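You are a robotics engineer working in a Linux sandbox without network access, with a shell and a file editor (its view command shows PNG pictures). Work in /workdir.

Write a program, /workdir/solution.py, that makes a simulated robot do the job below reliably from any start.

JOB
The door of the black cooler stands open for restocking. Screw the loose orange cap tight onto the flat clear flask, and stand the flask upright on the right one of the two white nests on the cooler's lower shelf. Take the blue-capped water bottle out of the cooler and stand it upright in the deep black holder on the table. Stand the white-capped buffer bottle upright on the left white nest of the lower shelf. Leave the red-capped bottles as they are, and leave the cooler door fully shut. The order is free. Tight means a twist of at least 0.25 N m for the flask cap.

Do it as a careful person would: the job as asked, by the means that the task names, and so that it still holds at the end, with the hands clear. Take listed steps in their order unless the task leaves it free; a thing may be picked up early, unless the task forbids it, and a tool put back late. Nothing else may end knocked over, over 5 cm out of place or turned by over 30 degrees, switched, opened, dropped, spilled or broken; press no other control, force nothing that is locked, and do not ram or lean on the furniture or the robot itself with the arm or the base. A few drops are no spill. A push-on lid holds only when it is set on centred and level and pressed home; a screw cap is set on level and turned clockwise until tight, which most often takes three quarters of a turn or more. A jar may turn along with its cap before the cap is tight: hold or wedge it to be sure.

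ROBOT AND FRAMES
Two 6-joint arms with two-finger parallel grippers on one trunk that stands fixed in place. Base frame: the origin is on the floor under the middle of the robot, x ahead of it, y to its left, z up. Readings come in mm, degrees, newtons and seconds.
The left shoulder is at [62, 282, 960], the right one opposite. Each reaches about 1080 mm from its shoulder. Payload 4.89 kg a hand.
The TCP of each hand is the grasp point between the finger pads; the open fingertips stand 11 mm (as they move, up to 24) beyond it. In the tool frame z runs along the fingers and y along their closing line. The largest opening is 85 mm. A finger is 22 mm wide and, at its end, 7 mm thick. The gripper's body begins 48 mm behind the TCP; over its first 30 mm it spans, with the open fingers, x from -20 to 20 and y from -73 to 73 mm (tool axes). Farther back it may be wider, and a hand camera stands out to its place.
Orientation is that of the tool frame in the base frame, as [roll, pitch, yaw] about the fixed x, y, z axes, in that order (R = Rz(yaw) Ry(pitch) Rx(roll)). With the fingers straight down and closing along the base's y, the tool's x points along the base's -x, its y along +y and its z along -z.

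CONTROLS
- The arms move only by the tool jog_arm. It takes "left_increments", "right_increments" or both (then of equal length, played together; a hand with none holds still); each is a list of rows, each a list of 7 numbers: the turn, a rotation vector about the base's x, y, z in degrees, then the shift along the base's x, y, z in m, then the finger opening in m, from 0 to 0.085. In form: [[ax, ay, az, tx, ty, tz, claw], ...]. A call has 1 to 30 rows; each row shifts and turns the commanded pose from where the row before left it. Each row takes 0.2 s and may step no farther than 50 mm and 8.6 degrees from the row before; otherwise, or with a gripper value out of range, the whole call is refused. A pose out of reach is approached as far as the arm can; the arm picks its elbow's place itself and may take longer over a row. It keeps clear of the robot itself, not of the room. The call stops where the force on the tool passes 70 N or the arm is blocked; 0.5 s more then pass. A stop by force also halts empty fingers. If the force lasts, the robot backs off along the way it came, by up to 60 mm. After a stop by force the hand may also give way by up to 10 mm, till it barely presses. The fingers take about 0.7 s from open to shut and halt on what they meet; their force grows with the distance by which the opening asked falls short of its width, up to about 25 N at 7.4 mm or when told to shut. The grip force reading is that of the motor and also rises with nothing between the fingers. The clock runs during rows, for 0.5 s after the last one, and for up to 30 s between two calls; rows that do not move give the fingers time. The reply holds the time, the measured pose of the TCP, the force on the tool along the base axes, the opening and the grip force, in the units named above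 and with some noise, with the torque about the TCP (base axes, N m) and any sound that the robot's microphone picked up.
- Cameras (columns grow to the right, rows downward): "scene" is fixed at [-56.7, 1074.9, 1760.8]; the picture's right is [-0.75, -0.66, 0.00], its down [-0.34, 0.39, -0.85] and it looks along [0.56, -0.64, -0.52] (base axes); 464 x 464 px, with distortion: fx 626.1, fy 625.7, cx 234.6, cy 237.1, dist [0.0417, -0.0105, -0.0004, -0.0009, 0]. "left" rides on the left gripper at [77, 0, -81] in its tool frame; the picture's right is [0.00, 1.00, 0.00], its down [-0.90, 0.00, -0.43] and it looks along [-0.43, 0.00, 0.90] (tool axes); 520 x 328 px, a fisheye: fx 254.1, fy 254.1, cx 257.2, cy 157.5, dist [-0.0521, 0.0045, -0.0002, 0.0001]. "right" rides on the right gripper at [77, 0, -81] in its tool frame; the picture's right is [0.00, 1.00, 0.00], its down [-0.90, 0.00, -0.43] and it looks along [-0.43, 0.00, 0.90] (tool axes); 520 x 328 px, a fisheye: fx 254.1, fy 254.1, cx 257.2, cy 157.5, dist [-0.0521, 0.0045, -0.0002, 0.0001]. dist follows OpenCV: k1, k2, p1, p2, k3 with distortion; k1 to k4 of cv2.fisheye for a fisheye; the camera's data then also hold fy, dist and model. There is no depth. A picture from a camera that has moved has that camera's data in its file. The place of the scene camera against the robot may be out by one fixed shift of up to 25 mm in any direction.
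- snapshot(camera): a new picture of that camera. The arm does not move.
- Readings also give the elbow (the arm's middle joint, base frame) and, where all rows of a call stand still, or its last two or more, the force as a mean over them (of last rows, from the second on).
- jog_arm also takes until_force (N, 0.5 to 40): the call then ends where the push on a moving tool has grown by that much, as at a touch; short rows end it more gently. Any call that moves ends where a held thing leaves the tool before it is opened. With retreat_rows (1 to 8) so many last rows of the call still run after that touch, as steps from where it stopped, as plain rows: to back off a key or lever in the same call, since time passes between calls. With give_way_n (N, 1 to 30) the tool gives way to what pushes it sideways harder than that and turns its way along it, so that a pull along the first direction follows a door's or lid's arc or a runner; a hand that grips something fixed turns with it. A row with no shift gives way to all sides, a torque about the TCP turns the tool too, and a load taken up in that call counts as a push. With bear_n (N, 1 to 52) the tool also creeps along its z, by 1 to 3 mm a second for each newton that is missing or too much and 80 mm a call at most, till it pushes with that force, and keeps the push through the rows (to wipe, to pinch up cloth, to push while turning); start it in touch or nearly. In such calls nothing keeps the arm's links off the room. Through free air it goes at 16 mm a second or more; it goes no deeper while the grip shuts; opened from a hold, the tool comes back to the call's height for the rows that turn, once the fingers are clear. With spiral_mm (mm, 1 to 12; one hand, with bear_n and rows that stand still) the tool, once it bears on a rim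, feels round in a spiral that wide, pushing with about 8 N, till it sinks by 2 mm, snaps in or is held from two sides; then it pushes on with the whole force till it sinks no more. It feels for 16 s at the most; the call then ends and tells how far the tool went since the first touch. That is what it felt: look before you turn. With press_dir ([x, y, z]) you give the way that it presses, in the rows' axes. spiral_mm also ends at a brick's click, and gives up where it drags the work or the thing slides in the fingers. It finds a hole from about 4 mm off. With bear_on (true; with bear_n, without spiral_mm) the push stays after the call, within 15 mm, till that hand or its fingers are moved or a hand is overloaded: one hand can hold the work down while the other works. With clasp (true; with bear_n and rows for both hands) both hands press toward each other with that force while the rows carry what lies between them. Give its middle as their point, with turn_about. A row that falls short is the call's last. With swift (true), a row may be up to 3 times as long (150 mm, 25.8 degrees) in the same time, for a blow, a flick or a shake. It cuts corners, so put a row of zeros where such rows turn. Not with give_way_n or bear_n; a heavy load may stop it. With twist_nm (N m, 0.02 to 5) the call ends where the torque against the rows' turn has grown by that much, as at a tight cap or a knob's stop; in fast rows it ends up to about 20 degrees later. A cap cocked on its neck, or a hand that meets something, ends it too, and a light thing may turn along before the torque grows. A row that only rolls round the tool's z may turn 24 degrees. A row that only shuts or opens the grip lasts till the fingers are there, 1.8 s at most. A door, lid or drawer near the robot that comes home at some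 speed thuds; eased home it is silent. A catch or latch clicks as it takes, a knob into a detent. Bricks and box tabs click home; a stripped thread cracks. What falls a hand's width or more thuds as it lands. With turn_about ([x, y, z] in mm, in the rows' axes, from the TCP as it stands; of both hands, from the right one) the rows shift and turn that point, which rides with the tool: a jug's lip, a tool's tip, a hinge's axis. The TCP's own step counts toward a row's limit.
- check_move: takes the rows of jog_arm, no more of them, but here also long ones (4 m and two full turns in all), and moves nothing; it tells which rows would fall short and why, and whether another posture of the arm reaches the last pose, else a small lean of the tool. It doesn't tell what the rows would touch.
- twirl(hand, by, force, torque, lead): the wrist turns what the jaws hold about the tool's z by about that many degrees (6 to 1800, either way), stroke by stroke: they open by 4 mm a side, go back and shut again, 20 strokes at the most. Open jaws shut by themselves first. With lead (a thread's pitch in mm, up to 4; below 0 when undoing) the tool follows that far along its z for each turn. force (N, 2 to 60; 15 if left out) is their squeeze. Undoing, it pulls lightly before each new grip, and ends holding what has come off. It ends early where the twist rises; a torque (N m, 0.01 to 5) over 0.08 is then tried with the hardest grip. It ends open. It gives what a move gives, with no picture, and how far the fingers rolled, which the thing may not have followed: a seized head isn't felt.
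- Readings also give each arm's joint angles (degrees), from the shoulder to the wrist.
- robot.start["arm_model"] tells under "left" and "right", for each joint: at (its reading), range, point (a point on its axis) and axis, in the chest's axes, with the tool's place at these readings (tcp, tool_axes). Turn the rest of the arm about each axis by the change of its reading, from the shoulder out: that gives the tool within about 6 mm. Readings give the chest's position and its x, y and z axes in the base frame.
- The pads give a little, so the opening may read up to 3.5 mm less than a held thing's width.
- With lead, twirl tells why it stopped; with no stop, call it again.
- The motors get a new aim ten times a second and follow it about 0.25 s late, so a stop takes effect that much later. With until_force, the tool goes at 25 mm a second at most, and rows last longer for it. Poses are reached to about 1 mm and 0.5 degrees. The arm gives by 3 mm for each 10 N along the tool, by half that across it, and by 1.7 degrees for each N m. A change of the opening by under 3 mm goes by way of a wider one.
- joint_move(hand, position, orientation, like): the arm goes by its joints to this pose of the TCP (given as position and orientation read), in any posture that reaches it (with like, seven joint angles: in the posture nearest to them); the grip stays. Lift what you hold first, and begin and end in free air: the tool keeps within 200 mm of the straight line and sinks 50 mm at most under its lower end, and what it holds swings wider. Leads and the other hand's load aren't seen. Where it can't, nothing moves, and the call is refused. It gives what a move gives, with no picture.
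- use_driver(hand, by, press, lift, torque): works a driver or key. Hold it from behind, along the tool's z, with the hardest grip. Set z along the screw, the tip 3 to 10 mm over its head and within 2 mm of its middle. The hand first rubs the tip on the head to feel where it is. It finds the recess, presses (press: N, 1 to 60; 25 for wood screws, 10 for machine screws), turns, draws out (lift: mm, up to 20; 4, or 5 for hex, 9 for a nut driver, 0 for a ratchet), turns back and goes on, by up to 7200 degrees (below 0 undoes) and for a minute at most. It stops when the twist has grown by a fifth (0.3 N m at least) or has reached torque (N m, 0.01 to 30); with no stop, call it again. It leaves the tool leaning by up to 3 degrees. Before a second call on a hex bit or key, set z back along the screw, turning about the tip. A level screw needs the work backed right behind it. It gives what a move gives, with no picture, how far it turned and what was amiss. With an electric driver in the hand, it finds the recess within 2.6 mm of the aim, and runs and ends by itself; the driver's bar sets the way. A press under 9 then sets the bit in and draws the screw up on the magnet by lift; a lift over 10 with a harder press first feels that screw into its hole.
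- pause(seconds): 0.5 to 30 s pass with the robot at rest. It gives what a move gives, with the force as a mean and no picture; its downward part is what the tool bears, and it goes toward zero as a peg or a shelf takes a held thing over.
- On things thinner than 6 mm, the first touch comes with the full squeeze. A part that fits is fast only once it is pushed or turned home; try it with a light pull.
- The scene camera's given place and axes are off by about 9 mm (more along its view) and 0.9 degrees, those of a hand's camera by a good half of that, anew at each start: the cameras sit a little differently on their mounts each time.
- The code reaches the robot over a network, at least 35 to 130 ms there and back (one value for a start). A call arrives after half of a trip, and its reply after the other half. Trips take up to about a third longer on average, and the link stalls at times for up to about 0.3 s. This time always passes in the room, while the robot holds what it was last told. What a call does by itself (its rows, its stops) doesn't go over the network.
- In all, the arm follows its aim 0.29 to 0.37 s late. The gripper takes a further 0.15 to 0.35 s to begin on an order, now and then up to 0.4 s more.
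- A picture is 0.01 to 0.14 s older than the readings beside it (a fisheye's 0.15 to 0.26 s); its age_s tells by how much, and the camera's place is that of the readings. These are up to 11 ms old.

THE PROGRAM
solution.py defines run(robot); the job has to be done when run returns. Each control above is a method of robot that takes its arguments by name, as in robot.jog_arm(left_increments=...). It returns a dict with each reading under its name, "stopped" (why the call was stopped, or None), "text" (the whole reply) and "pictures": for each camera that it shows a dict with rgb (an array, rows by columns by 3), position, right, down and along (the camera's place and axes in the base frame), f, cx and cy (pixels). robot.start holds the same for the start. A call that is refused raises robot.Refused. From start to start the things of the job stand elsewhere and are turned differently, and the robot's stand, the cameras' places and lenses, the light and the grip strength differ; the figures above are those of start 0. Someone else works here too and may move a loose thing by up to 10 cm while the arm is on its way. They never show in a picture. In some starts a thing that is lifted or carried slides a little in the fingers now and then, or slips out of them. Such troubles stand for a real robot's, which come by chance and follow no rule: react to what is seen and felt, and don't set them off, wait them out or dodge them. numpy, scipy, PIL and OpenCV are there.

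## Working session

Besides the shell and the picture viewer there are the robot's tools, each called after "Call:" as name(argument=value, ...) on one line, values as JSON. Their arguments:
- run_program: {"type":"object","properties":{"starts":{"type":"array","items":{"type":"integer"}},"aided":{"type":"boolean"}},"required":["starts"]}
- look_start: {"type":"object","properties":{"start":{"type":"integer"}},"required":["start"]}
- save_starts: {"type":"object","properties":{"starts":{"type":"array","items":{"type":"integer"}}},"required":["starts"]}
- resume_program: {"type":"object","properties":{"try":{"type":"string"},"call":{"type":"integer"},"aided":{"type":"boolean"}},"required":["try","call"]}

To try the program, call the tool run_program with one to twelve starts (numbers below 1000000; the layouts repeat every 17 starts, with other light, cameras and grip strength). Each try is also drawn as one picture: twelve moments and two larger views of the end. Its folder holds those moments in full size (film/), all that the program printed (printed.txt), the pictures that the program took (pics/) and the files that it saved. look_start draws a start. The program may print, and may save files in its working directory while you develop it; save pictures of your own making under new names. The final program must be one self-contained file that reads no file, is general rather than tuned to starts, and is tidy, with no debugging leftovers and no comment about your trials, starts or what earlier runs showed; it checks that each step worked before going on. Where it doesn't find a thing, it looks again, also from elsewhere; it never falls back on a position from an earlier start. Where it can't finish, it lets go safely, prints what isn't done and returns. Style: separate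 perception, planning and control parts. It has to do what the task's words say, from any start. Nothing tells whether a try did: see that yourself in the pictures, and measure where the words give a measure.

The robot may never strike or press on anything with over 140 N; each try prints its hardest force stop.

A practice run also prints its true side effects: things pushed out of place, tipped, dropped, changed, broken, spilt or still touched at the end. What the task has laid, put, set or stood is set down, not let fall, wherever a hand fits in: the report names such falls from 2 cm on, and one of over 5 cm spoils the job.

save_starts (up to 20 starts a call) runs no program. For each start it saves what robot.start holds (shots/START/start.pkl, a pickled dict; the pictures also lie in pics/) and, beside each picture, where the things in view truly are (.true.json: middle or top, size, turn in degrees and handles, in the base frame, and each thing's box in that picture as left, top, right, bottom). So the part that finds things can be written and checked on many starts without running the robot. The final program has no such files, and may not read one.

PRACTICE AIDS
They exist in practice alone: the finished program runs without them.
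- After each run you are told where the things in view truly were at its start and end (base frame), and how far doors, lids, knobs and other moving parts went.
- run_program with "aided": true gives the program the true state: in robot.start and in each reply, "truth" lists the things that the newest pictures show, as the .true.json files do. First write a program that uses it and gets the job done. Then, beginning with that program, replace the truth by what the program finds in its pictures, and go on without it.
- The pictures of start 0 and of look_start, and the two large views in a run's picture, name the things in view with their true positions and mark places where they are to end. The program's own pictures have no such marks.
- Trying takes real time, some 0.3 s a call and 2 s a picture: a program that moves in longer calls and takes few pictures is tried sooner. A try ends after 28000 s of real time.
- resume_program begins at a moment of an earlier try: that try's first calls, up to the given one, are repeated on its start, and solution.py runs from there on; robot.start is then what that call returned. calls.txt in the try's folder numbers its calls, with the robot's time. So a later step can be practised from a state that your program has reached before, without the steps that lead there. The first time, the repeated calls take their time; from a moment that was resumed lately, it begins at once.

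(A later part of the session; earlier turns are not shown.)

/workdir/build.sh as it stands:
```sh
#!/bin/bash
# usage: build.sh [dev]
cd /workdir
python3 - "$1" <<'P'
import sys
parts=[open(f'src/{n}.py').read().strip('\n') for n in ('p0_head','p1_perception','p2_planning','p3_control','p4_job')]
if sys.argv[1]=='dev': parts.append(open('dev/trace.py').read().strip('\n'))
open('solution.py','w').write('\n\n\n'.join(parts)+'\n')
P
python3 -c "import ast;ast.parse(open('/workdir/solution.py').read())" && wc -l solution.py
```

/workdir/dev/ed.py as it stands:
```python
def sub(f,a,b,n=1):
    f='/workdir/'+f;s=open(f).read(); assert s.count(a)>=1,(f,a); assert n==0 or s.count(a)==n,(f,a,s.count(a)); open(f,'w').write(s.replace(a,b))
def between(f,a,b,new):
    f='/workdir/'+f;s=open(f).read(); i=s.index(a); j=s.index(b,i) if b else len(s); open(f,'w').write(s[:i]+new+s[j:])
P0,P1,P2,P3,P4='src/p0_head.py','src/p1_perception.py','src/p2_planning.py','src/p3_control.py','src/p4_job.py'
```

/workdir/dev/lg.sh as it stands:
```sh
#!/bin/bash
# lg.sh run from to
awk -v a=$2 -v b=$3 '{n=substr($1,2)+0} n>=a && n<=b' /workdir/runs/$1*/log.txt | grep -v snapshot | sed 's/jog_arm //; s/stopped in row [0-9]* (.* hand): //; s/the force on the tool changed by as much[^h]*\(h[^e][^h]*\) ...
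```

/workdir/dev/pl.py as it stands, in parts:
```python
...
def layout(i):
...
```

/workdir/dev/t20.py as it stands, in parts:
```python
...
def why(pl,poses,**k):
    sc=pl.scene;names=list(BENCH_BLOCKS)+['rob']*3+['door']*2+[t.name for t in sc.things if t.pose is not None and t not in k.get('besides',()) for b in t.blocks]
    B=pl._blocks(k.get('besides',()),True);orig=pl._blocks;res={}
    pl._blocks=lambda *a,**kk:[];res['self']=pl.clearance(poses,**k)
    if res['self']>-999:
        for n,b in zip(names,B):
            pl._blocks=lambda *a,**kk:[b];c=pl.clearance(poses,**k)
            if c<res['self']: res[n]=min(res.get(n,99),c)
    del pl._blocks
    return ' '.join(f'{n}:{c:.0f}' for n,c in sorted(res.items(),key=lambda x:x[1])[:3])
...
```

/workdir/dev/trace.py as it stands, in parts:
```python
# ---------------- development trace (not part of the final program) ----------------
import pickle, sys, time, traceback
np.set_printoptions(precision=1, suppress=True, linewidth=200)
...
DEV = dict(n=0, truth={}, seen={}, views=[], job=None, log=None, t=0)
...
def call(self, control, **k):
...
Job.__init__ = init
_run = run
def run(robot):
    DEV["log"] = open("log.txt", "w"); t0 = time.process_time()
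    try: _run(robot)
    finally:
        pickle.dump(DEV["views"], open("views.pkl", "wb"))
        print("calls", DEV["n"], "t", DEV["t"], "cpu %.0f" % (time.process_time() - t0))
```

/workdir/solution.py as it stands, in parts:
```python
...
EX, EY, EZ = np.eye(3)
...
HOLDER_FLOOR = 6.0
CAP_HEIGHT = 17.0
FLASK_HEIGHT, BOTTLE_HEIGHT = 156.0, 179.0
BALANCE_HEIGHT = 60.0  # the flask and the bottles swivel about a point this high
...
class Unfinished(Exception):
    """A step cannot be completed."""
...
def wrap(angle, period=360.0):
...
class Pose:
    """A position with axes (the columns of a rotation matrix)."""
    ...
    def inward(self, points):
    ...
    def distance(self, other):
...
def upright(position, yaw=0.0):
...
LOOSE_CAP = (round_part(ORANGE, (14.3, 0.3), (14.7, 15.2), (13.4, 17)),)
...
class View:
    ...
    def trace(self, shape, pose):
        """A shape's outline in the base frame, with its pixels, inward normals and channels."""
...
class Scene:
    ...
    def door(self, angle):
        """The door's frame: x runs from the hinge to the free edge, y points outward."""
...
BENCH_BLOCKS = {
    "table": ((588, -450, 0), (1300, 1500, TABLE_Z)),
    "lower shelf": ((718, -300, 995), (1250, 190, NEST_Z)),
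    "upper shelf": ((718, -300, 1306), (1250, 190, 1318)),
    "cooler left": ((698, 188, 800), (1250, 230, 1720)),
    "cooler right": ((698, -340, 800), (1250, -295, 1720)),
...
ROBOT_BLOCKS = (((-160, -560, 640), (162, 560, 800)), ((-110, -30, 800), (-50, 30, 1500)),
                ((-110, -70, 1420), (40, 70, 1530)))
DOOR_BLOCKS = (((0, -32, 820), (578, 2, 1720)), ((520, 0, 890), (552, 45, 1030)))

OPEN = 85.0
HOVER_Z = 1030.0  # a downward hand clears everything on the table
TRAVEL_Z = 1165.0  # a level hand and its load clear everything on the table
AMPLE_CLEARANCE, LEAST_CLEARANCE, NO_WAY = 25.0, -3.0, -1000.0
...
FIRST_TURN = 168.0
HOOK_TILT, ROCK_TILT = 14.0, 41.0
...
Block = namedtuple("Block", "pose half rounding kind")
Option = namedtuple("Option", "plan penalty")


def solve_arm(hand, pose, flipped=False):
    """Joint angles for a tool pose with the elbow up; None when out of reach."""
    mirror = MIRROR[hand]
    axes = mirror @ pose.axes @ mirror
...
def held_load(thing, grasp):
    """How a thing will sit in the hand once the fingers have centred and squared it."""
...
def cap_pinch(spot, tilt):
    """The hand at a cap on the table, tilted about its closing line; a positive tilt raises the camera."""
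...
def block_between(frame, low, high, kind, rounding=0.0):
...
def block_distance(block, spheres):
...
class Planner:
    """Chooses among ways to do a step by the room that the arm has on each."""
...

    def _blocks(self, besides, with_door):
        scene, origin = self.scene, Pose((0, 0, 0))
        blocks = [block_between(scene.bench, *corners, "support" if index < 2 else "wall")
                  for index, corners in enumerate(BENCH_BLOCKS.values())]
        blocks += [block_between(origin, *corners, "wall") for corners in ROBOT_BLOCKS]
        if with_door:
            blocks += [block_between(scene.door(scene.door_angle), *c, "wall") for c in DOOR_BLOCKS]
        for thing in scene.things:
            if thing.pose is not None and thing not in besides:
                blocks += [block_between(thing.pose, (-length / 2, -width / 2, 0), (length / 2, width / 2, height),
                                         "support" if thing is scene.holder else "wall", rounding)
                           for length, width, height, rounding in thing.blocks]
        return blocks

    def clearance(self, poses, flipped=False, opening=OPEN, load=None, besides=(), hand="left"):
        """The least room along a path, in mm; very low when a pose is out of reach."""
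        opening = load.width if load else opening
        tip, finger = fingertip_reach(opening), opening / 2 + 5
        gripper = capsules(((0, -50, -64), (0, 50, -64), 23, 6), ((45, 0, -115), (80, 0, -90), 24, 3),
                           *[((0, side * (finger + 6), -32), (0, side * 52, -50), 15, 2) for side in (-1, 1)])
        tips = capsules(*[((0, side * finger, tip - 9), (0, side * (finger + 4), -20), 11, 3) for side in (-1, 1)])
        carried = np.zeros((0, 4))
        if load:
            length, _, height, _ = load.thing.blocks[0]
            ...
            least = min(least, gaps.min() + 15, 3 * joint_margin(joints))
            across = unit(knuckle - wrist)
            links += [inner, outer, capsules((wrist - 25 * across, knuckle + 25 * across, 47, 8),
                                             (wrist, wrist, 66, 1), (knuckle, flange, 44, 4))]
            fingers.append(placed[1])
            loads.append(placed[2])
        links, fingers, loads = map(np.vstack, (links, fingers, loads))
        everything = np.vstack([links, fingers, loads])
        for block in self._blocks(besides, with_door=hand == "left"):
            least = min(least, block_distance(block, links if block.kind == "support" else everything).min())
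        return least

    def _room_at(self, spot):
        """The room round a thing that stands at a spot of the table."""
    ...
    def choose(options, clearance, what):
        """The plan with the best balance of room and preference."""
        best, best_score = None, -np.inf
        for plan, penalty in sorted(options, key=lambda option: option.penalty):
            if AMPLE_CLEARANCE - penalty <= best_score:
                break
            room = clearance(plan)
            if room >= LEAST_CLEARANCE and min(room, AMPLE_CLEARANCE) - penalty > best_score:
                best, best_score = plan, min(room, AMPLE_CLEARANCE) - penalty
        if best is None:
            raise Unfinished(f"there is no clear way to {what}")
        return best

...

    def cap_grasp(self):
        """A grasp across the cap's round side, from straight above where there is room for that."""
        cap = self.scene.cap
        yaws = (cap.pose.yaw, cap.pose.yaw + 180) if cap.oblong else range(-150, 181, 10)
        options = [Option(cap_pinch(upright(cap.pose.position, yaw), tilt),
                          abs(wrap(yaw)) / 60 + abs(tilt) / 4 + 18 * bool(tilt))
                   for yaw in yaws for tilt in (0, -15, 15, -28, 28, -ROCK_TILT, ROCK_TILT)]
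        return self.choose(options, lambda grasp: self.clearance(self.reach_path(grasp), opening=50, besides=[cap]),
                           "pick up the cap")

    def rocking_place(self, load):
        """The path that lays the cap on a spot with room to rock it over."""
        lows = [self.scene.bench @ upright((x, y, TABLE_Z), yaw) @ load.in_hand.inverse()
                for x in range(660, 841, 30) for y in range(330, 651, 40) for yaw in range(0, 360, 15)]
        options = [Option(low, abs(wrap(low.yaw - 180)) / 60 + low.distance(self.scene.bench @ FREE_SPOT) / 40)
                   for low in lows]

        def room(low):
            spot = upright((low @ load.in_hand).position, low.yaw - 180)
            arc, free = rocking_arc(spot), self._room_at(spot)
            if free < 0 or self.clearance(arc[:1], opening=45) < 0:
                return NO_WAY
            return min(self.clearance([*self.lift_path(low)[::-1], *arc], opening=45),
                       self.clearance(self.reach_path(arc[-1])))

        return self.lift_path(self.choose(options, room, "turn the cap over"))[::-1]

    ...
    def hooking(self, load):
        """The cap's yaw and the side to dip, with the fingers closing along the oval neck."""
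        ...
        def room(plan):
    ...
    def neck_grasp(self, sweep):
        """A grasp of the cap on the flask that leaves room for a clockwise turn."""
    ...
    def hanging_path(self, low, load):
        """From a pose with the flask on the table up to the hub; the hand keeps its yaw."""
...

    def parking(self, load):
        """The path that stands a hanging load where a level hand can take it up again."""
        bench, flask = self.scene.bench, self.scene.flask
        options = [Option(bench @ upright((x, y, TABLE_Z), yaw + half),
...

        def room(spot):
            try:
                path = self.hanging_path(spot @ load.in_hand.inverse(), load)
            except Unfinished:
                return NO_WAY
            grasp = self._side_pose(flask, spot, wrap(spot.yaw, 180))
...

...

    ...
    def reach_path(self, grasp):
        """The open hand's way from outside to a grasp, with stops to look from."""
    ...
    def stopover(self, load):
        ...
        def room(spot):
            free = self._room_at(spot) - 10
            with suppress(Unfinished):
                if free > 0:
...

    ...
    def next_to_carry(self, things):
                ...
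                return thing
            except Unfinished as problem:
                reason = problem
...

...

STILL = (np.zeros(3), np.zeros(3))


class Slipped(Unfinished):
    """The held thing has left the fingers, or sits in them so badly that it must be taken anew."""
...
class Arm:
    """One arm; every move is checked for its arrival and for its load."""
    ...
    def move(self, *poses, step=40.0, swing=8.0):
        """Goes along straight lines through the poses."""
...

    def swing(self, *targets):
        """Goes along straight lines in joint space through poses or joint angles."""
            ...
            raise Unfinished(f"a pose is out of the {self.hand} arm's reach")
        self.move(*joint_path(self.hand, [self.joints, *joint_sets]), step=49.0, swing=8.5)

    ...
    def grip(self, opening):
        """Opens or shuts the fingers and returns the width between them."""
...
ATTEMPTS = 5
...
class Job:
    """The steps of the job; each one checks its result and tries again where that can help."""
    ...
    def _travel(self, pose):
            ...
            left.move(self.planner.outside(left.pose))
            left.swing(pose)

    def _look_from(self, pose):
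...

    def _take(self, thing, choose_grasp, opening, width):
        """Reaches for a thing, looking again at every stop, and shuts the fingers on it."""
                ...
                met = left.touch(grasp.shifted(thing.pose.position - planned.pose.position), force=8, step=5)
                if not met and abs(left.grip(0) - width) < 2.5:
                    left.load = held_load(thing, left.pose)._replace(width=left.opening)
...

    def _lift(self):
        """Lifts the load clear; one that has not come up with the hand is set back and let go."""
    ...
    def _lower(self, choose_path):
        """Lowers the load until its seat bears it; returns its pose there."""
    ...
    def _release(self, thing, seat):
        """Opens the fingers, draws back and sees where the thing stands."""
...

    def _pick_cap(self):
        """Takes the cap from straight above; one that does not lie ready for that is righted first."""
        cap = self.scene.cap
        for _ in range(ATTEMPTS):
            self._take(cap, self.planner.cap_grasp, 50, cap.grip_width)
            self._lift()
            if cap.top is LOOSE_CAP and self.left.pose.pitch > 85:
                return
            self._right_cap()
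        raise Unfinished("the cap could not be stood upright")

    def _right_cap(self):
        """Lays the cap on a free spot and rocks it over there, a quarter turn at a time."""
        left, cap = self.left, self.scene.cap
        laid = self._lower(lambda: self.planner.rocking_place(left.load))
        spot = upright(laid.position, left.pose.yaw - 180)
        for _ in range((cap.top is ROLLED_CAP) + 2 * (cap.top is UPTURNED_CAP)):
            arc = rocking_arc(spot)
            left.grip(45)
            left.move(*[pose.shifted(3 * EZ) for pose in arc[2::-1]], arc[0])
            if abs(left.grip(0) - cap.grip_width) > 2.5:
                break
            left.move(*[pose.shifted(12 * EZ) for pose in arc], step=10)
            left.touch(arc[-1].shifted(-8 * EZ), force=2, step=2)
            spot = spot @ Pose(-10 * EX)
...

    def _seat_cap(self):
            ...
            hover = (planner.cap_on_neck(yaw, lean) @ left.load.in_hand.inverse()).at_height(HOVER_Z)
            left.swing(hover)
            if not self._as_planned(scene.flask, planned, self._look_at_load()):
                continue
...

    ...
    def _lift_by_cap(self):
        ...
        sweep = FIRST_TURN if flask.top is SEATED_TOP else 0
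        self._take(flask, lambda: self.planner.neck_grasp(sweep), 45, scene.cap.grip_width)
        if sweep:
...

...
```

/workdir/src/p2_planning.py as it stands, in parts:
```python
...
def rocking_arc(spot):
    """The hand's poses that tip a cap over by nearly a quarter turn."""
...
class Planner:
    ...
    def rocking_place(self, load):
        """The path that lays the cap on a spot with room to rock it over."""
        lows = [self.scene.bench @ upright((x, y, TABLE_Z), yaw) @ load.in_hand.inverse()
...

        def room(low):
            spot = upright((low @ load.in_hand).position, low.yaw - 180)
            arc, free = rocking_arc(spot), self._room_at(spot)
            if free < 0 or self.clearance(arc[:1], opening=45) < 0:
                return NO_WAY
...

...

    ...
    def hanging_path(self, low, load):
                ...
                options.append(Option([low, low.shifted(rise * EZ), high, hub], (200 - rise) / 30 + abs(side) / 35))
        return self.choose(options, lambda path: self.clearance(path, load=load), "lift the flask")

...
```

```bash
cd /workdir; for r in 031 032; do head -3 runs/${r}*/calls.txt; wc -l runs/${r}*/calls.txt; dev/lg.sh $r 1 3; done; dev/lg.sh 031 10 30 | cut -c1-130; echo; dev/lg.sh 032 14 66 | cut -c1-130
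```

```text
1 2.5 s jog_arm
2 2.5 s snapshot
3 5.0 s jog_arm
57 runs/031_start33/calls.txt
[1 58s] survey l [518.9, 128.8, 1248.5] w 49.9 F [0.3, 0.3, 0.1] T [-0.02, 0.02, 0.02] 
[3 61s] survey l [631.4, -22.6, 1231.1] w 49.9 F [0.0, -0.8, 0.2] T [0.02, 0.01, -0.01] 
1 2.7 s jog_arm
2 4.0 s jog_arm
3 4.1 s snapshot
105 runs/032_start30/calls.txt
[1 68s] survey l [521.3, 130.7, 1249.0] w 49.8 F [-0.5, 0.0, -1.1] T [0.03, -0.01, 0.0] 
[3 71s] survey l [617.9, -17.8, 1231.6] w 49.8 F [0.1, -0.8, 0.2] T [-0.02, -0.01, 0.0] 
[10 74s] _travel l [790.3, 479.7, 1079.5] w 49.9 F [0.4, 0.3, -0.3] T [-0.01, 0.04, 0.0] 
[12 79s] _travel l [771.8, 460.3, 1090.2] w 49.9 F [0.5, 1.2, 0.1] T [-0.03, 0.02, 0.0] 
[13 79s]    find orange cap False q 0.6 guesses 90 err None
[13 79s]    find flask False q 0.49 guesses 90 err None
[13 79s]    find buffer bottle False q 0.39 guesses 90 err None
[13 79s]    find black holder False q 0.32 guesses 90 err None
[14 113s] _travel l [620.9, 501.8, 1149.3] w 49.9 F [0.3, 0.1, -0.4] T [0.0, -0.01, 0.0] 
[16 117s] _travel l [740.7, 544.4, 1090.3] w 49.9 F [0.3, -0.7, 0.4] T [-0.02, -0.01, -0.05] 
[18 121s] _travel l [769.9, 504.7, 1080.3] w 49.9 F [-0.5, 0.8, 0.5] T [-0.02, 0.02, 0.0] 
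[20 126s] _travel l [751.8, 484.3, 1089.7] w 49.9 F [-0.3, -0.2, 0.0] T [-0.01, 0.05, -0.01] 
[21 126s]    find orange cap False q 0.57 guesses 90 err None
[21 126s]    find flask False q 0.54 guesses 90 err None
[21 126s]    find buffer bottle False q 0.37 guesses 90 err None
[21 126s]    find black holder False q 0.31 guesses 90 err None
[22 160s] _travel l [641.2, 451.9, 1164.6] w 49.9 F [-0.5, 0.0, 0.0] T [0.01, 0.03, 0.05] 
[24 164s] _travel l [761.5, 495.2, 1105.1] w 49.9 F [-0.1, -1.2, 1.1] T [0.04, -0.02, -0.03] 
[26 168s] _travel l [791.6, 454.5, 1094.7] w 49.9 F [-0.5, -0.8, -0.7] T [0.0, -0.01, -0.01] 
[28 172s] _travel l [772.5, 435.4, 1104.8] w 49.9 F [-0.4, -0.4, 0.0] T [0.0, 0.02, -0.01] 
[29 172s] CAP upright [875.9 243.4 800. ] 1 0.92 true [873.0, 249.0, 814.0] 33.0 90
[29 172s]    find orange cap True q 0.92 guesses 90 err None
[29 172s]    find flask True q 0.67 guesses 90 err [-1.4 -1.5  0.  -0.4]
[29 172s]    find buffer bottle True q 0.68 guesses 90 err [-1.2 -0.   0.   0. ]
[29 172s]    find black holder True q 0.65 guesses 90 err [-0.2  0.1  0.  -0.2]
[29 172s]    find water bottle True q 0.94 guesses 64 err [-1.3 -0.1  0.  -0. ]
[30 184s] _take l [772.5, 435.4, 1104.8] w 49.9 F [-0.6, 0.7, 0.1] T [-0.01, -0.02, 0.03] 

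[14 92s] _travel l [766.9, 461.5, 1088.3] w 49.8 F [-0.2, -1.0, 0.5] T [0.0, -0.01, 0.0] 
[15 92s]    find orange cap True q 0.98 guesses 90 err [ 0.  -0.4  0.  -0. ]
[15 92s]    find flask True q 0.95 guesses 90 err [-0.6  0.3  0.   0.4]
[15 92s]    find buffer bottle True q 0.76 guesses 90 err [ 0.6 -0.7  0.  -0. ]
[15 92s]    find black holder True q 0.64 guesses 90 err [0.2 1.7 0.  0.1]
[15 92s]    find water bottle True q 0.97 guesses 64 err [-0.8 -0.3  0.   0. ]
[16 106s] _take l [766.9, 461.6, 1088.3] w 49.8 F [-0.7, 0.0, 0.0] T [-0.04, 0.03, -0.01] 
[17 113s] _travel l [847.5, 497.6, 1031.2] w 49.8 F [0.8, -0.5, 0.3] T [0.02, 0.02, -0.01] 
[18 113s]    find orange cap True q 0.98 guesses 1 err [ 0.4 -0.7  0.  -0. ]
[18 113s]    find black holder True q 0.6 guesses 1 err [ 1.2 -0.3  0.  -0. ]
[19 115s] _take l [848.2, 498.1, 894.5] w 49.8 F [-0.9, -0.5, -0.1] T [0.04, -0.01, 0.02] 
[20 115s]    find orange cap True q 0.99 guesses 1 err [-0.6 -0.7  0.  -0. ]
[20 115s]    find black holder True q 0.6 guesses 1 err [ 0.6 -0.5  0.  -0.4]
[21 119s] _take {'until_force': 8} l [847.4, 496.0, 827.4] w 49.8 F [0.2, -0.8, 0.1] T [0.01, 0.0, -0.04] 
[22 120s] _take l [847.4, 496.3, 827.8] w 28.2 F [0.1, -0.1, -0.1] T [0.01, -0.01, -0.04] 
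[23 122s] _lift l [847.5, 496.8, 886.8] w 28.2 F [0.4, -0.6, 0.2] T [0.0, 0.01, 0.02] 
[24 122s]     in_hand orange cap change [0. 0. 0.] tilt 0.0 err [ 0.1 -0.6 -0.5] true tilt 0 yaw err -85.0
[25 125s] _lift l [846.8, 495.4, 1031.3] w 0.0 F [0.1, 0.4, 0.7] T [-0.02, 0.01, 0.0] the held thing left the tool; the commanded 
[25 125s] STOP _lift the held thing left the tool; the commanded pose is now the measured one
[25 125s] THUD _lift
[25 125s] MOVED _lift orange cap [847. 498. 868.] -> [823. 445. 808.] yaw -90.0 tilt 0 hand [ 847.  495. 1031.]
[26 127s] clear_hand l [846.9, 495.4, 1031.3] w 85.0 F [0.6, -0.6, 0.1] T [0.0, -0.05, 0.01] 
[27 129s] _take l [846.9, 495.3, 1031.3] w 50.0 F [0.5, -0.7, 0.2] T [0.02, -0.02, 0.0] 
[28 131s] _travel l [639.4, 481.3, 1149.0] w 50.0 F [-0.4, 0.2, -0.6] T [0.02, 0.06, 0.01] 
[29 131s]    find orange cap True q 0.98 guesses 90 err [-0.7  0.1  0.   0. ]
[30 137s] _travel l [803.2, 451.7, 1029.6] w 50.0 F [-0.7, -0.2, -0.3] T [0.01, 0.0, -0.01] 
[31 138s] _take l [801.7, 452.5, 1030.7] w 50.0 F [0.0, -0.2, -0.2] T [0.01, 0.0, -0.01] 
[32 138s]    find orange cap True q 0.97 guesses 1 err [-0.2  0.2  0.   0. ]
[32 138s]    find flask True q 0.93 guesses 1 err [-0.7 -0.   0.   0.2]
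[33 140s] _take l [803.4, 449.7, 892.2] w 50.0 F [-0.1, 0.7, -0.4] T [-0.01, 0.04, -0.01] 
[34 142s] _take l [800.6, 453.1, 896.1] w 50.0 F [0.7, -0.3, 0.1] T [0.01, -0.01, 0.0] 
[35 142s]    find orange cap True q 0.99 guesses 1 err [-0.6  0.1  0.   0. ]
[36 146s] _take {'until_force': 8} l [815.5, 448.8, 832.4] w 50.0 F [-0.3, 0.5, -0.3] T [-0.01, -0.05, 0.03] 
[37 147s] _take {'until_force': 8} l [819.0, 447.4, 827.1] w 50.0 F [-0.6, -0.9, 0.0] T [0.0, 0.04, -0.04] 
[38 149s] _take l [819.0, 447.4, 827.1] w 28.5 F [1.2, -0.3, -0.5] T [0.0, 0.02, 0.02] 
[39 151s] _lift l [818.0, 448.0, 887.0] w 28.5 F [0.3, 0.7, 0.0] T [-0.03, 0.0, 0.01] 
[40 151s]     in_hand orange cap change [0. 0. 0.] tilt 0.0 err [-0.2 -0.3  0.4] true tilt 0 yaw err -89.0
[41 153s] _lift l [818.7, 447.1, 1030.0] w 28.5 F [0.0, 0.4, 0.0] T [0.01, 0.01, 0.03] 
[42 166s] _travel l [694.3, 333.4, 1032.3] w 28.5 F [-0.7, 0.1, -0.7] T [-0.01, -0.01, -0.02] 
[43 166s]     in_hand orange cap change [0. 0. 0.] tilt 0.6 err [ 0.2 -0.4 -0.3] true tilt 2 yaw err -83.8
[44 172s] _lower {'until_force': 6} l [691.8, 334.5, 885.0] w 27.8 F [-0.3, 1.1, 0.2] T [0.0, 0.01, -0.02] 
[45 173s] _lower {'until_force': 6} l [692.2, 333.0, 886.9] w 27.8 F [0.8, -0.1, 1.0] T [-0.02, -0.03, -0.03] 
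[46 173s]     in_hand orange cap change [0. 0. 0.] tilt 0.2 err [-0.8 -0.5 -2.7] true tilt 1 yaw err -82.2
[47 179s] _lower {'until_force': 3} l [693.0, 332.4, 825.6] w 27.8 F [-0.6, 0.4, 1.6] T [0.05, -0.02, 0.04] TOUCH he 
[48 181s] _release l [692.1, 332.9, 826.1] w 85.1 F [0.0, 0.1, 0.5] T [0.0, 0.01, -0.01] 
[49 183s] _release l [705.2, 345.3, 893.7] w 85.1 F [0.0, -0.1, 1.0] T [-0.02, -0.01, 0.01] 
[50 183s]    find orange cap True q 0.63 guesses 1 err [-0.4 -0.3  0.   0. ]
[51 185s] _release l [705.4, 344.3, 1030.3] w 85.1 F [0.2, -0.4, -0.4] T [-0.02, 0.02, -0.01] 
[52 187s] _take l [705.4, 344.2, 1030.3] w 50.3 F [-0.2, -0.8, -0.6] T [-0.02, -0.02, 0.02] 
[53 192s] _travel l [693.0, 330.7, 1030.3] w 50.3 F [-0.1, -0.1, 1.1] T [-0.02, 0.03, 0.05] 
[54 193s] _take l [689.7, 331.2, 1030.2] w 50.3 F [0.1, 0.4, -0.1] T [-0.02, -0.03, -0.01] 
[55 193s]    find orange cap True q 0.99 guesses 1 err [-0.1 -0.4  0.   0. ]
[55 193s]    find flask True q 0.92 guesses 1 err [ 0.1 -0.3  0.  -0.4]
[55 193s]    find black holder True q 0.61 guesses 1 err [0.9 0.8 0.  0.1]
[56 196s] _take l [692.7, 333.6, 894.2] w 50.3 F [-0.2, 0.1, 0.0] T [-0.01, 0.01, 0.01] 
[57 197s] _take l [689.9, 330.3, 897.2] w 50.3 F [0.0, 0.4, 0.2] T [0.02, -0.02, -0.02] 
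[58 197s]    find orange cap True q 0.98 guesses 1 err [-0.6 -0.6  0.   0. ]
[59 201s] _take {'until_force': 8} l [688.1, 332.6, 827.6] w 50.3 F [-0.4, 0.4, 0.4] T [0.01, -0.02, -0.02] 
[60 202s] _take {'until_force': 8} l [689.8, 330.2, 825.8] w 50.3 F [0.3, -0.5, 0.6] T [0.02, 0.0, 0.0] 
[61 204s] _take l [689.9, 330.3, 825.8] w 28.4 F [-0.2, -0.6, -0.7] T [-0.05, 0.0, 0.02] 
[62 206s] _lift l [690.9, 330.7, 884.9] w 28.4 F [-0.3, -0.1, -0.9] T [-0.01, -0.03, -0.01] 
[63 206s]     in_hand orange cap change [0. 0. 0.] tilt 0.0 err [-0.3  0.1  0.6] true tilt 0 yaw err 78.4
[64 208s] _lift l [691.1, 329.8, 1030.9] w 28.4 F [-0.5, -0.3, -1.0] T [0.02, -0.02, 0.0] 
[65 210s] _seat_cap l [816.3, 384.0, 1041.3] w 0.0 F [-3.0, -1.0, 2.3] T [0.13, -0.16, 0.0] the held thing left the tool; the comm
[65 210s] STOP _seat_cap the held thing left the tool; the commanded pose is now the measured one
[65 210s] THUD _seat_cap
[65 210s] MOVED _seat_cap orange cap [ 691.  330. 1013.] -> [895. 355. 808.] yaw -69.0 tilt 180 hand [ 816.  384. 1041.]
[66 213s] clear_hand l [817.7, 385.4, 1037.8] w 85.1 F [-0.3, 0.0, -0.7] T [0.01, -0.03, -0.02] 
```

```bash
cd /workdir/dev; python3 - <<'E'
from ed import *
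sub(P2,'''Option = namedtuple("Option", "plan penalty")
''','''Option = namedtuple("Option", "plan penalty")


class NoWay(Unfinished):
    """None of the ways to do a step is clear and within reach."""
''')
sub(P2,'raise Unfinished(f"there is no clear way to {what}")','raise NoWay(f"there is no clear way to {what}")')
sub(P2,'''            except Unfinished:
                return NO_WAY''','''            except NoWay:
                return NO_WAY''')
sub(P2,'with suppress(Unfinished):','with suppress(NoWay):')
sub(P2,'except Unfinished as problem:','except NoWay as problem:')
sub(P2,'NO_WAY','BARRED',0)
between(P2,'    def _blocks(self','    def clearance','''    def _blocks(self, besides, with_door, guests=()):
        scene, origin = self.scene, Pose((0, 0, 0))
        blocks = [block_between(scene.bench, *corners, "support" if index < 2 else "wall")
                  for index, corners in enumerate(BENCH_BLOCKS.values())]
        blocks += [block_between(origin, *corners, "wall") for corners in ROBOT_BLOCKS]
        if with_door:
            blocks += [block_between(scene.door(scene.door_angle), *c, "wall") for c in DOOR_BLOCKS]
        present = [(thing, thing.pose) for thing in scene.things if thing.pose is not None and thing not in besides]
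        for thing, pose in [*present, *guests]:
            blocks += [block_between(pose, (-length / 2, -width / 2, 0), (length / 2, width / 2, height),
                                     "support" if thing is scene.holder else "wall", rounding)
                       for length, width, height, rounding in thing.blocks]
        return blocks

''')
sub(P2,'''besides=(), hand="left"):
        """The least room along a path, in mm; very low when a pose is out of reach."""''','''besides=(), guests=(), hand="left"):
        """The least room along a path, in mm; very low when a pose is out of reach.

        The things in besides are left out; guests are further (thing, pose) obstacles.
        """''')
sub(P2,'self._blocks(besides, with_door=hand == "left")','self._blocks(besides, hand == "left", guests)')
between(P2,'    def cap_grasp(self):','    def rocking_place','''    def cap_grasp(self, besides=()):
        """A grasp of the cap, from straight above and across its round side where there is room for that."""
        cap = self.scene.cap
        swings = range(0, 360, 15)
        spots = [cap.pose @ upright((0, 0, 0), swing) for swing in swings]
        options = [Option(cap_pinch(spot, tilt), abs(wrap(spot.yaw)) / 60 + abs(tilt) / 4 + 18 * bool(tilt)
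                          + 30 * (cap.oblong and swing % 180 > 0))
                   for spot, swing in zip(spots, swings) for tilt in (0, -15, 15, -28, 28, -ROCK_TILT, ROCK_TILT)]
        return self.choose(options, lambda grasp: self._cap_room(grasp, besides), "pick up the cap")

    def _cap_room(self, grasp, besides=(), guests=()):
        return self.clearance(self.reach_path(grasp)[::-1], opening=CAP_OPENING,
                              besides=[self.scene.cap, *besides], guests=guests)

''')
sub(P2,'''OPEN = 85.0
''','''OPEN, CAP_OPENING = 85.0, 46.0
''')
sub(P2,'opening=45','opening=CAP_OPENING',0)
sub(P4,'left.grip(45)','left.grip(CAP_OPENING)',0)
sub(P4,'neck_grasp(sweep), 45,','neck_grasp(sweep), CAP_OPENING,')
sub(P2,'''    def parking(self, load):
        """The path that stands a hanging load where a level hand can take it up again."""''','''    def parking(self, load, cap_grasp=None):
        """The path that stands a hanging load where a level hand can take it, clear of a cap grasp."""''')
sub(P2,'''        def room(spot):
            try:
                path = self.hanging_path''','''        def room(spot):
            if self._room_at(spot) < 0 or cap_grasp and self._cap_room(cap_grasp, guests=[(flask, spot)]) < 0:
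                return BARRED
            try:
                path = self.hanging_path''')
sub(P3,'''    def swing(self, *targets):''','''    def swing(self, *targets, step=49.0):''')
sub(P3,'''step=49.0, swing=8.5)''','''step=step, swing=8.5)''')
sub(P4,'''    def _take(self, thing, choose_grasp, opening, width):''','''    def _take(self, thing, choose_grasp, opening, width, slack=2.5):''')
sub(P4,'abs(left.grip(0) - width) < 2.5:','abs(left.grip(0) - width) < slack:')
between(P4,'    def _pick_cap','    def _right_cap','''    def _pick_cap(self):
        """Takes the cap from straight above; one that does not lie ready for that is righted first."""
        left, cap = self.left, self.scene.cap
        for _ in range(2 * ATTEMPTS):
            try:
                self._take(cap, self.planner.cap_grasp, CAP_OPENING, cap.grip_width, slack=13)
            except NoWay:
                self._move_flask_aside()
                continue
            self._lift()
            if cap.top is LOOSE_CAP and left.pose.pitch > 85 and abs(left.opening - cap.grip_width) < 2.5:
                return
            self._right_cap()
        raise Unfinished("the cap could not be stood upright")

    def _move_flask_aside(self):
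        """Carries the open flask by its neck out of the way to the cap."""
        left, flask, planner = self.left, self.scene.flask, self.planner
        cap_grasp = planner.cap_grasp(besides=[flask])
        self._take(flask, lambda: planner.neck_grasp(0), CAP_OPENING, NECK_WIDTH, slack=5)
        left.move(*planner.hanging_path(left.pose, left.load)[1:], step=20)
        self._release(flask, self._lower(lambda: planner.parking(left.load, cap_grasp)))

''')
sub(P0,'''CAP_HEIGHT = 17.0
''','''CAP_HEIGHT, NECK_WIDTH = 17.0, 25.0
''')
sub(P4,'''            left.swing(hover)
''','''            left.swing(hover, step=GENTLE_STEP)
''')
sub(P4,'''            left.swing(pose)
''','''            left.swing(pose, step=GENTLE_STEP if left.load else BRISK_STEP)
''')
sub(P3,'''STILL = (np.zeros(3), np.zeros(3))
''','''STILL = (np.zeros(3), np.zeros(3))
BRISK_STEP, GENTLE_STEP = 49.0, 12.0  # mm for each row
''')
sub(P3,'*targets, step=49.0','*targets, step=BRISK_STEP')
sub('dev/trace.py','''_run = run
''','''if os.environ.get("X") is None and TEST:
    import random
    _swing = Arm.swing
    def swing(self, *t, **k):
        job = DEV["job"]
        if self.load and self.load.thing is job.scene.cap and DEV.setdefault("drops", 0) < TEST.get("drops", 0) and traceback.extract_stack()[-2].name == "_seat_cap":
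            DEV["drops"] += 1; share = random.uniform(0.05, 0.8); here = self.pose
            mid = Pose(here.position + share * (t[0].position - here.position), here.axes)
            self.load = None; rows = max(int(mid.distance(here) / TEST["step"]), 1); d = (t[0].position - here.position); d = d / np.linalg.norm(d) * TEST["step"] / 1000
            self.link.call("jog_arm", left_increments=[[0, 0, 3, *map(float, d), 0.0]] * max(rows - 2, 1) + [[0, 0, 3, *map(float, d), 0.045]] * 3 + [[0] * 6 + [0.045]] * 6)
            self.asked_opening = 0; raise Slipped("TEST drop")
        return _swing(self, *t, **k)
    Arm.swing = swing
    if TEST.get("short"):
        def stop(self): raise SystemError
        Job._lift_by_cap = stop
_run = run
''')
sub('dev/trace.py','''    try: _run(robot)
''','''    try: _run(robot)
    except SystemError: print("SHORT OK")
''')
sub('dev/trace.py','import pickle, sys, time, traceback','import os, pickle, sys, time, traceback\nTEST = {}')
sub('dev/trace.py','if os.environ.get("X") is None and TEST:','if TEST:')
s=open('/workdir/build.sh').read()
s=s.replace('''python3 - "$1" <<''','''python3 - "$1" "${2:-{\\}}" <<''').replace("open('dev/trace.py').read()","open('dev/trace.py').read().replace('TEST = {}','TEST = '+sys.argv[2])")
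open('/workdir/build.sh','w').write(s)
sub('dev/t20.py',"pl._blocks(k.get('besides',()),True)","pl._blocks(k.get('besides',()),True)")
E
cd ..; ./build.sh dev; grep -n "^TEST" solution.py; ./build.sh dev 'dict(drops=2,step=40,short=1)'; grep -n "^TEST" solution.py
cd dev; cat > t19.py <<'E'
from t20 import *
import collections
rng=np.random.default_rng(int(sys.argv[1]));C=collections.Counter()
for i in range(int(sys.argv[1]),17,2):
    for k in range(4):
        sc=layout(i);pl=Planner(sc)
        while True:
            c=sc.flask.pose.position+np.append(rng.uniform((-90,-90),(90,130)),0);sc.cap.pose=None
            if min(block_distance(b,np.array([[*c+20*EZ,14.5]]))[0] for b in pl._blocks([],False)[1:])>0: break
        sc.cap.oblong=k==3;sc.cap.pose=upright(c,rng.uniform(0,180));r='';t0=time.time()
        try:
            try: g=pl.cap_grasp()
            except NoWay:
                r='aside ';g=pl.cap_grasp([sc.flask]);n=pl.neck_grasp(0);load=held_load(sc.flask,n);sc.flask.pose=None
                pl.hanging_path(n,load);sc.flask.pose=pl.parking(load,g)[-1]@load.in_hand;g=pl.cap_grasp()
                r+=str(sc.bench.inward(sc.flask.pose.position)[:2])
                l0=held_load(sc.cap,cap_pinch(sc.cap.pose,0));pl.hooking(l0);pl.neck_grasp(FIRST_TURN)
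                load=held_load(sc.cap,g);sc.cap.pose=None;pl.rocking_place(load)
        except NoWay as e: r+=' FAIL '+str(e)
        C[r[:5]+'F'*('FAIL' in r)]+=1
        if r: print(i,c[:2],r,f'{time.time()-t0:.0f}s',flush=True)
print(C)
E
(timeout 560 python3 t19.py 0 > /tmp/a0 &  timeout 560 python3 t19.py 1 > /tmp/a1; wait); cat /tmp/a0 /tmp/a1
```

```text
1833 solution.py
1724:TEST = {}
1833 solution.py
1724:TEST = dict(drops=2,step=40,short=1)
0 [892. 345.] aside  FAIL there is no clear way to lift the flask 2s
14 [963. 263.] aside [860. 490.] 15s
16 [899. 248.] aside [820. 340.] 27s
16 [955. 257.] aside [860. 340.] 27s
Counter({'': 32, 'aside': 3, 'asideF': 1})
1 [955. 390.] aside [820. 440.] FAIL there is no clear way to turn the cap over 36s
1 [933. 411.] aside [820. 340.] 38s
3 [834. 355.] aside [820. 440.] 27s
5 [947. 458.] aside [860. 540.] 21s
11 [866. 318.] aside [820. 440.] 16s
13 [902. 364.] aside [820. 440.] 15s
Counter({'': 26, 'aside': 5, 'asideF': 1})
```

```bash
cd /workdir/dev; python3 - <<'E'
from ed import *
sub(P2,'''        return self.choose(options, lambda path: self.clearance(path, load=load), "lift the flask")''','''        return self.choose(options, lambda path: self.clearance(path, load=load, besides=[self.scene.cap]),
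                           "lift the flask")''')
sub(P2,'''            arc, free = rocking_arc(spot), self._room_at(spot)
            if free < 0 or''','''            arc = [cap_pinch(spot, 0)] if load.thing.top is LOOSE_CAP else rocking_arc(spot)
            if self._room_at(spot) < 0 or''')
sub(P2,'with room to rock it over."""','with room to rock it over, if it needs that."""')
E
cd ..; ./build.sh dev 'dict(drops=2,step=40,short=1)'
```

```text
1834 solution.py
```

Call:
run_program(starts=[0,3,5,10], aided=true)

```text
start 0: the program ran to its end; ended at 252 s after 114 calls; force stops 0; side effects: none; picture: runs/033_start0/film.png
truly, at the start (base frame, mm): culture flask middle [867.0, 376.0, 878.0], turned 23.0 degrees; lower right cooler nest top [800.0, -135.0, 1015.0], turned -90.0 degrees; sterile water bottle middle [800.0, 0.0, 1103.0], turned -90.0 degrees; deep plate holder seat top [690.0, 372.0, 806.0], turned -90.0 degrees; buffer bottle middle [697.0, 603.0, 888.0], turned 81.0 degrees; lower left cooler nest top [800.0, 0.0, 1015.0], turned -90.0 degrees; cooler door middle [408.0, -206.0, 1289.0], turned to 65.0 degrees (shut 0.0, open 120.0)
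truly, at the end (base frame, mm): culture flask middle [870.0, 373.0, 878.0], turned 22.0 degrees; lower right cooler nest top [800.0, -135.0, 1015.0], turned -90.0 degrees; sterile water bottle middle [800.0, 0.0, 1103.0], turned -90.0 degrees; deep plate holder seat top [690.0, 372.0, 806.0], turned -90.0 degrees; buffer bottle middle [697.0, 603.0, 888.0], turned 81.0 degrees; lower left cooler nest top [800.0, 0.0, 1015.0], turned -90.0 degrees; cooler door middle [408.0, -206.0, 1289.0], turned to 65.0 degrees (shut 0.0, open 120.0); flask cap middle [870.0, 373.0, 954.0], turned -7.0 degrees; medium bottle middle [900.0, 145.0, 1089.0], turned -86.0 degrees; bottle cap middle [900.0, 145.0, 1170.0], turned -86.0 degrees; deep plate holder middle [690.0, 372.0, 821.0], turned -90.0 degrees; bottle cap middle [697.0, 603.0, 969.0], turned 81.0 degrees; bottle cap middle [800.0, 0.0, 1184.0], turned -90.0 degrees
truly, parts that move: cooler door turns from 0 (shut) to 120 (open) degrees: 65 at the start, 65 to 65 on the way, 65 at the end
[24] THUD _seat_cap
[24] MOVED _seat_cap orange cap [ 849.  498. 1014.] -> [862. 423. 808.] yaw -84.0 tilt 0 hand [ 875.  339. 1030.]
Mishap: TEST drop.
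[57] THUD _seat_cap
[57] MOVED _seat_cap orange cap [ 780.  489. 1013.] -> [842. 604. 814.] yaw -1.0 tilt 90 hand [ 878.  361. 1029.]
Mishap: TEST drop.
[63] CAP rolled [842.6 604.4 800. ] 88 0.97 true [842.0, 604.0, 814.0] -1.0 90
[66] CAP rolled [842.9 603.7 800. ] 89 0.99 true [842.0, 604.0, 814.0] -1.0 90
[68] CAP rolled [842.9 603.6 800. ] 88 0.97 true [842.0, 604.0, 814.0] -1.0 90
[106] hook False 0 z 13.8
[113] MOVED _seat_cap orange cap [868. 377. 954.] -> [870. 373. 954.] yaw -7.0 tilt 0 hand [868. 377. 969.]
SHORT OK
calls 114 t 251.5 cpu 21

start 3: the program ran to its end; ended at 602 s after 333 calls; force stops 0; side effects: flask/cap on the floor; picture: runs/033_start3/film.png
truly, at the start (base frame, mm): culture flask middle [842.0, 416.0, 878.0], turned -65.0 degrees; lower right cooler nest top [800.0, -85.0, 1015.0], turned -90.0 degrees; sterile water bottle middle [819.0, 46.0, 1103.0], turned -54.0 degrees; deep plate holder seat top [690.0, 520.0, 806.0], turned -90.0 degrees; buffer bottle middle [739.0, 720.0, 888.0], turned -1.0 degrees; lower left cooler nest top [800.0, 50.0, 1015.0], turned -90.0 degrees; cooler door middle [408.0, -156.0, 1289.0], turned to 65.0 degrees (shut 0.0, open 120.0)
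truly, at the end (base frame, mm): culture flask middle [866.0, 388.0, 878.0], turned -150.0 degrees; lower right cooler nest top [800.0, -85.0, 1015.0], turned -90.0 degrees; sterile water bottle middle [819.0, 46.0, 1103.0], turned -54.0 degrees; deep plate holder seat top [690.0, 520.0, 806.0], turned -90.0 degrees; buffer bottle middle [739.0, 720.0, 888.0], turned -1.0 degrees; lower left cooler nest top [800.0, 50.0, 1015.0], turned -90.0 degrees; cooler door middle [408.0, -156.0, 1289.0], turned to 65.0 degrees (shut 0.0, open 120.0); medium bottle middle [900.0, 195.0, 1089.0], turned -86.0 degrees; bottle cap middle [900.0, 195.0, 1170.0], turned -86.0 degrees; deep plate holder middle [690.0, 520.0, 821.0], turned -90.0 degrees; bottle cap middle [739.0, 720.0, 969.0], turned -1.0 degrees; bottle cap middle [819.0, 46.0, 1184.0], turned -54.0 degrees; medium bottle middle [900.0, 195.0, 1409.0], turned -95.0 degrees
truly, parts that move: cooler door turns from 0 (shut) to 120 (open) degrees: 65 at the start, 65 to 65 on the way, 65 at the end
[24] THUD _seat_cap
Mishap: TEST drop.
[25] THUD clear_hand
[30] CAP rolled [885.2 295.  800. ] -22 0.94 true None None None
Mishap: there is no clear way to set the flask down.
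Mishap: the flask could not be taken hold of.
Mishap: the flask could not be taken hold of.
Mishap: the flask could not be taken hold of.
Mishap: the flask could not be taken hold of.
Mishap: the flask could not be taken hold of.
Mishap: the flask could not be taken hold of.
Mishap: the flask could not be taken hold of.
Mishap: the flask could not be taken hold of.
Stopped: the flask could not be taken hold of. Not done: the cap screwed tight, the flask on the right nest, the water bottle in the holder, the buffer bottle on the left nest, the cooler door shut.
calls 333 t 601.5 cpu 99

start 5: the program ran to its end; ended at 602 s after 269 calls; force stops 0; side effects: none; picture: runs/033_start5/film.png
truly, at the start (base frame, mm): culture flask middle [884.0, 418.0, 878.0], turned 86.0 degrees; lower right cooler nest top [800.0, -135.0, 1015.0], turned -90.0 degrees; sterile water bottle middle [800.0, 0.0, 1103.0], turned -90.0 degrees; deep plate holder seat top [722.0, 420.0, 806.0], turned -90.0 degrees; buffer bottle middle [700.0, 654.0, 888.0], turned -48.0 degrees; lower left cooler nest top [800.0, 0.0, 1015.0], turned -90.0 degrees; cooler door middle [408.0, -206.0, 1289.0], turned to 65.0 degrees (shut 0.0, open 120.0)
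truly, at the end (base frame, mm): culture flask middle [884.0, 418.0, 878.0], turned 85.0 degrees; lower right cooler nest top [800.0, -135.0, 1015.0], turned -90.0 degrees; sterile water bottle middle [800.0, 0.0, 1103.0], turned -90.0 degrees; deep plate holder seat top [722.0, 420.0, 806.0], turned -90.0 degrees; buffer bottle middle [700.0, 654.0, 888.0], turned -48.0 degrees; lower left cooler nest top [800.0, 0.0, 1015.0], turned -90.0 degrees; cooler door middle [408.0, -206.0, 1289.0], turned to 65.0 degrees (shut 0.0, open 120.0); medium bottle middle [900.0, 145.0, 1089.0], turned -86.0 degrees; bottle cap middle [900.0, 145.0, 1170.0], turned -86.0 degrees; deep plate holder middle [722.0, 420.0, 821.0], turned -90.0 degrees; bottle cap middle [700.0, 654.0, 969.0], turned -48.0 degrees; flask cap middle [928.0, 773.0, 808.0], turned -46.0 degrees
truly, parts that move: cooler door turns from 0 (shut) to 120 (open) degrees: 65 at the start, 65 to 65 on the way, 65 at the end
[24] THUD _seat_cap
[24] MOVED _seat_cap orange cap [ 849.  499. 1012.] -> [973. 300. 808.] yaw 169.0 tilt 180 hand [ 911.  352. 1030.]
Mishap: TEST drop.
[32] CAP upturned [973.9 298.8 800. ] -0 0.96 true [973.0, 300.0, 808.0] 169.0 180
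[34] CAP upturned [973.6 298.7 800. ] -0 0.92 true [973.0, 300.0, 808.0] 169.0 180
[36] CAP upturned [973.7 299.  800. ] -0 0.99 true [973.0, 300.0, 808.0] 169.0 180
[56] MOVED _right_cap orange cap [669. 529. 815.] -> [665. 529. 814.] yaw -89.0 tilt 90 hand [651. 529. 828.]
[77] THUD _seat_cap
[77] MOVED _seat_cap orange cap [ 669.  531. 1013.] -> [928. 773. 808.] yaw -46.0 tilt 0 hand [ 811.  454. 1029.]
Mishap: TEST drop.
[87] CAP rolled [1019.1  395.9  800. ] 27 0.87 true None None None
Mishap: the orange cap could not be taken hold of.
[122] CAP rolled [1017.5  397.4  800. ] 144 0.85 true None None None
Mishap: the orange cap could not be taken hold of.
Mishap: the orange cap could not be taken hold of.
[174] CAP rolled [1017.3  397.2  800. ] 27 0.88 true None None None
Mishap: the orange cap could not be taken hold of.
Mishap: the orange cap could not be taken hold of.
Mishap: the orange cap could not be taken hold of.
Mishap: the orange cap was not found.
Mishap: the orange cap could not be taken hold of.
Stopped: the orange cap could not be taken hold of. Not done: the cap screwed tight, the flask on the right nest, the water bottle in the holder, the buffer bottle on the left nest, the cooler door shut.
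calls 269 t 602.0 cpu 144

start 10: the program ran to its end; ended at 729 s after 288 calls; force stops 0; side effects: none; picture: runs/033_start10/film.png
truly, at the start (base frame, mm): culture flask middle [871.0, 388.0, 878.0], turned 139.0 degrees; lower right cooler nest top [800.0, -135.0, 1015.0], turned -90.0 degrees; sterile water bottle middle [793.0, 18.0, 1103.0], turned 5.0 degrees; deep plate holder seat top [690.0, 366.0, 806.0], turned -90.0 degrees; buffer bottle middle [711.0, 650.0, 888.0], turned 145.0 degrees; lower left cooler nest top [800.0, 0.0, 1015.0], turned -90.0 degrees; cooler door middle [408.0, -206.0, 1289.0], turned to 65.0 degrees (shut 0.0, open 120.0)
truly, at the end (base frame, mm): culture flask middle [871.0, 388.0, 878.0], turned 139.0 degrees; lower right cooler nest top [800.0, -135.0, 1015.0], turned -90.0 degrees; sterile water bottle middle [793.0, 18.0, 1103.0], turned 5.0 degrees; deep plate holder seat top [690.0, 366.0, 806.0], turned -90.0 degrees; buffer bottle middle [711.0, 650.0, 888.0], turned 145.0 degrees; lower left cooler nest top [800.0, 0.0, 1015.0], turned -90.0 degrees; cooler door middle [408.0, -206.0, 1289.0], turned to 65.0 degrees (shut 0.0, open 120.0); bottle cap middle [711.0, 650.0, 969.0], turned 145.0 degrees; deep plate holder middle [690.0, 366.0, 821.0], turned -90.0 degrees
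truly, parts that move: cooler door turns from 0 (shut) to 120 (open) degrees: 65 at the start, 65 to 65 on the way, 65 at the end
[25] THUD _seat_cap
Mishap: TEST drop.
Mishap: the orange cap was not found.
Mishap: the orange cap was not found.
Mishap: the orange cap was not found.
Mishap: the orange cap could not be taken hold of.
Mishap: the orange cap was not found.
Mishap: the orange cap could not be taken hold of.
Mishap: the orange cap could not be taken hold of.
Mishap: the orange cap could not be taken hold of.
Mishap: the orange cap was not found.
Stopped: the orange cap was not found. Not done: the cap screwed tight, the flask on the right nest, the water bottle in the holder, the buffer bottle on the left nest, the cooler door shut.
calls 288 t 728.7 cpu 206
```

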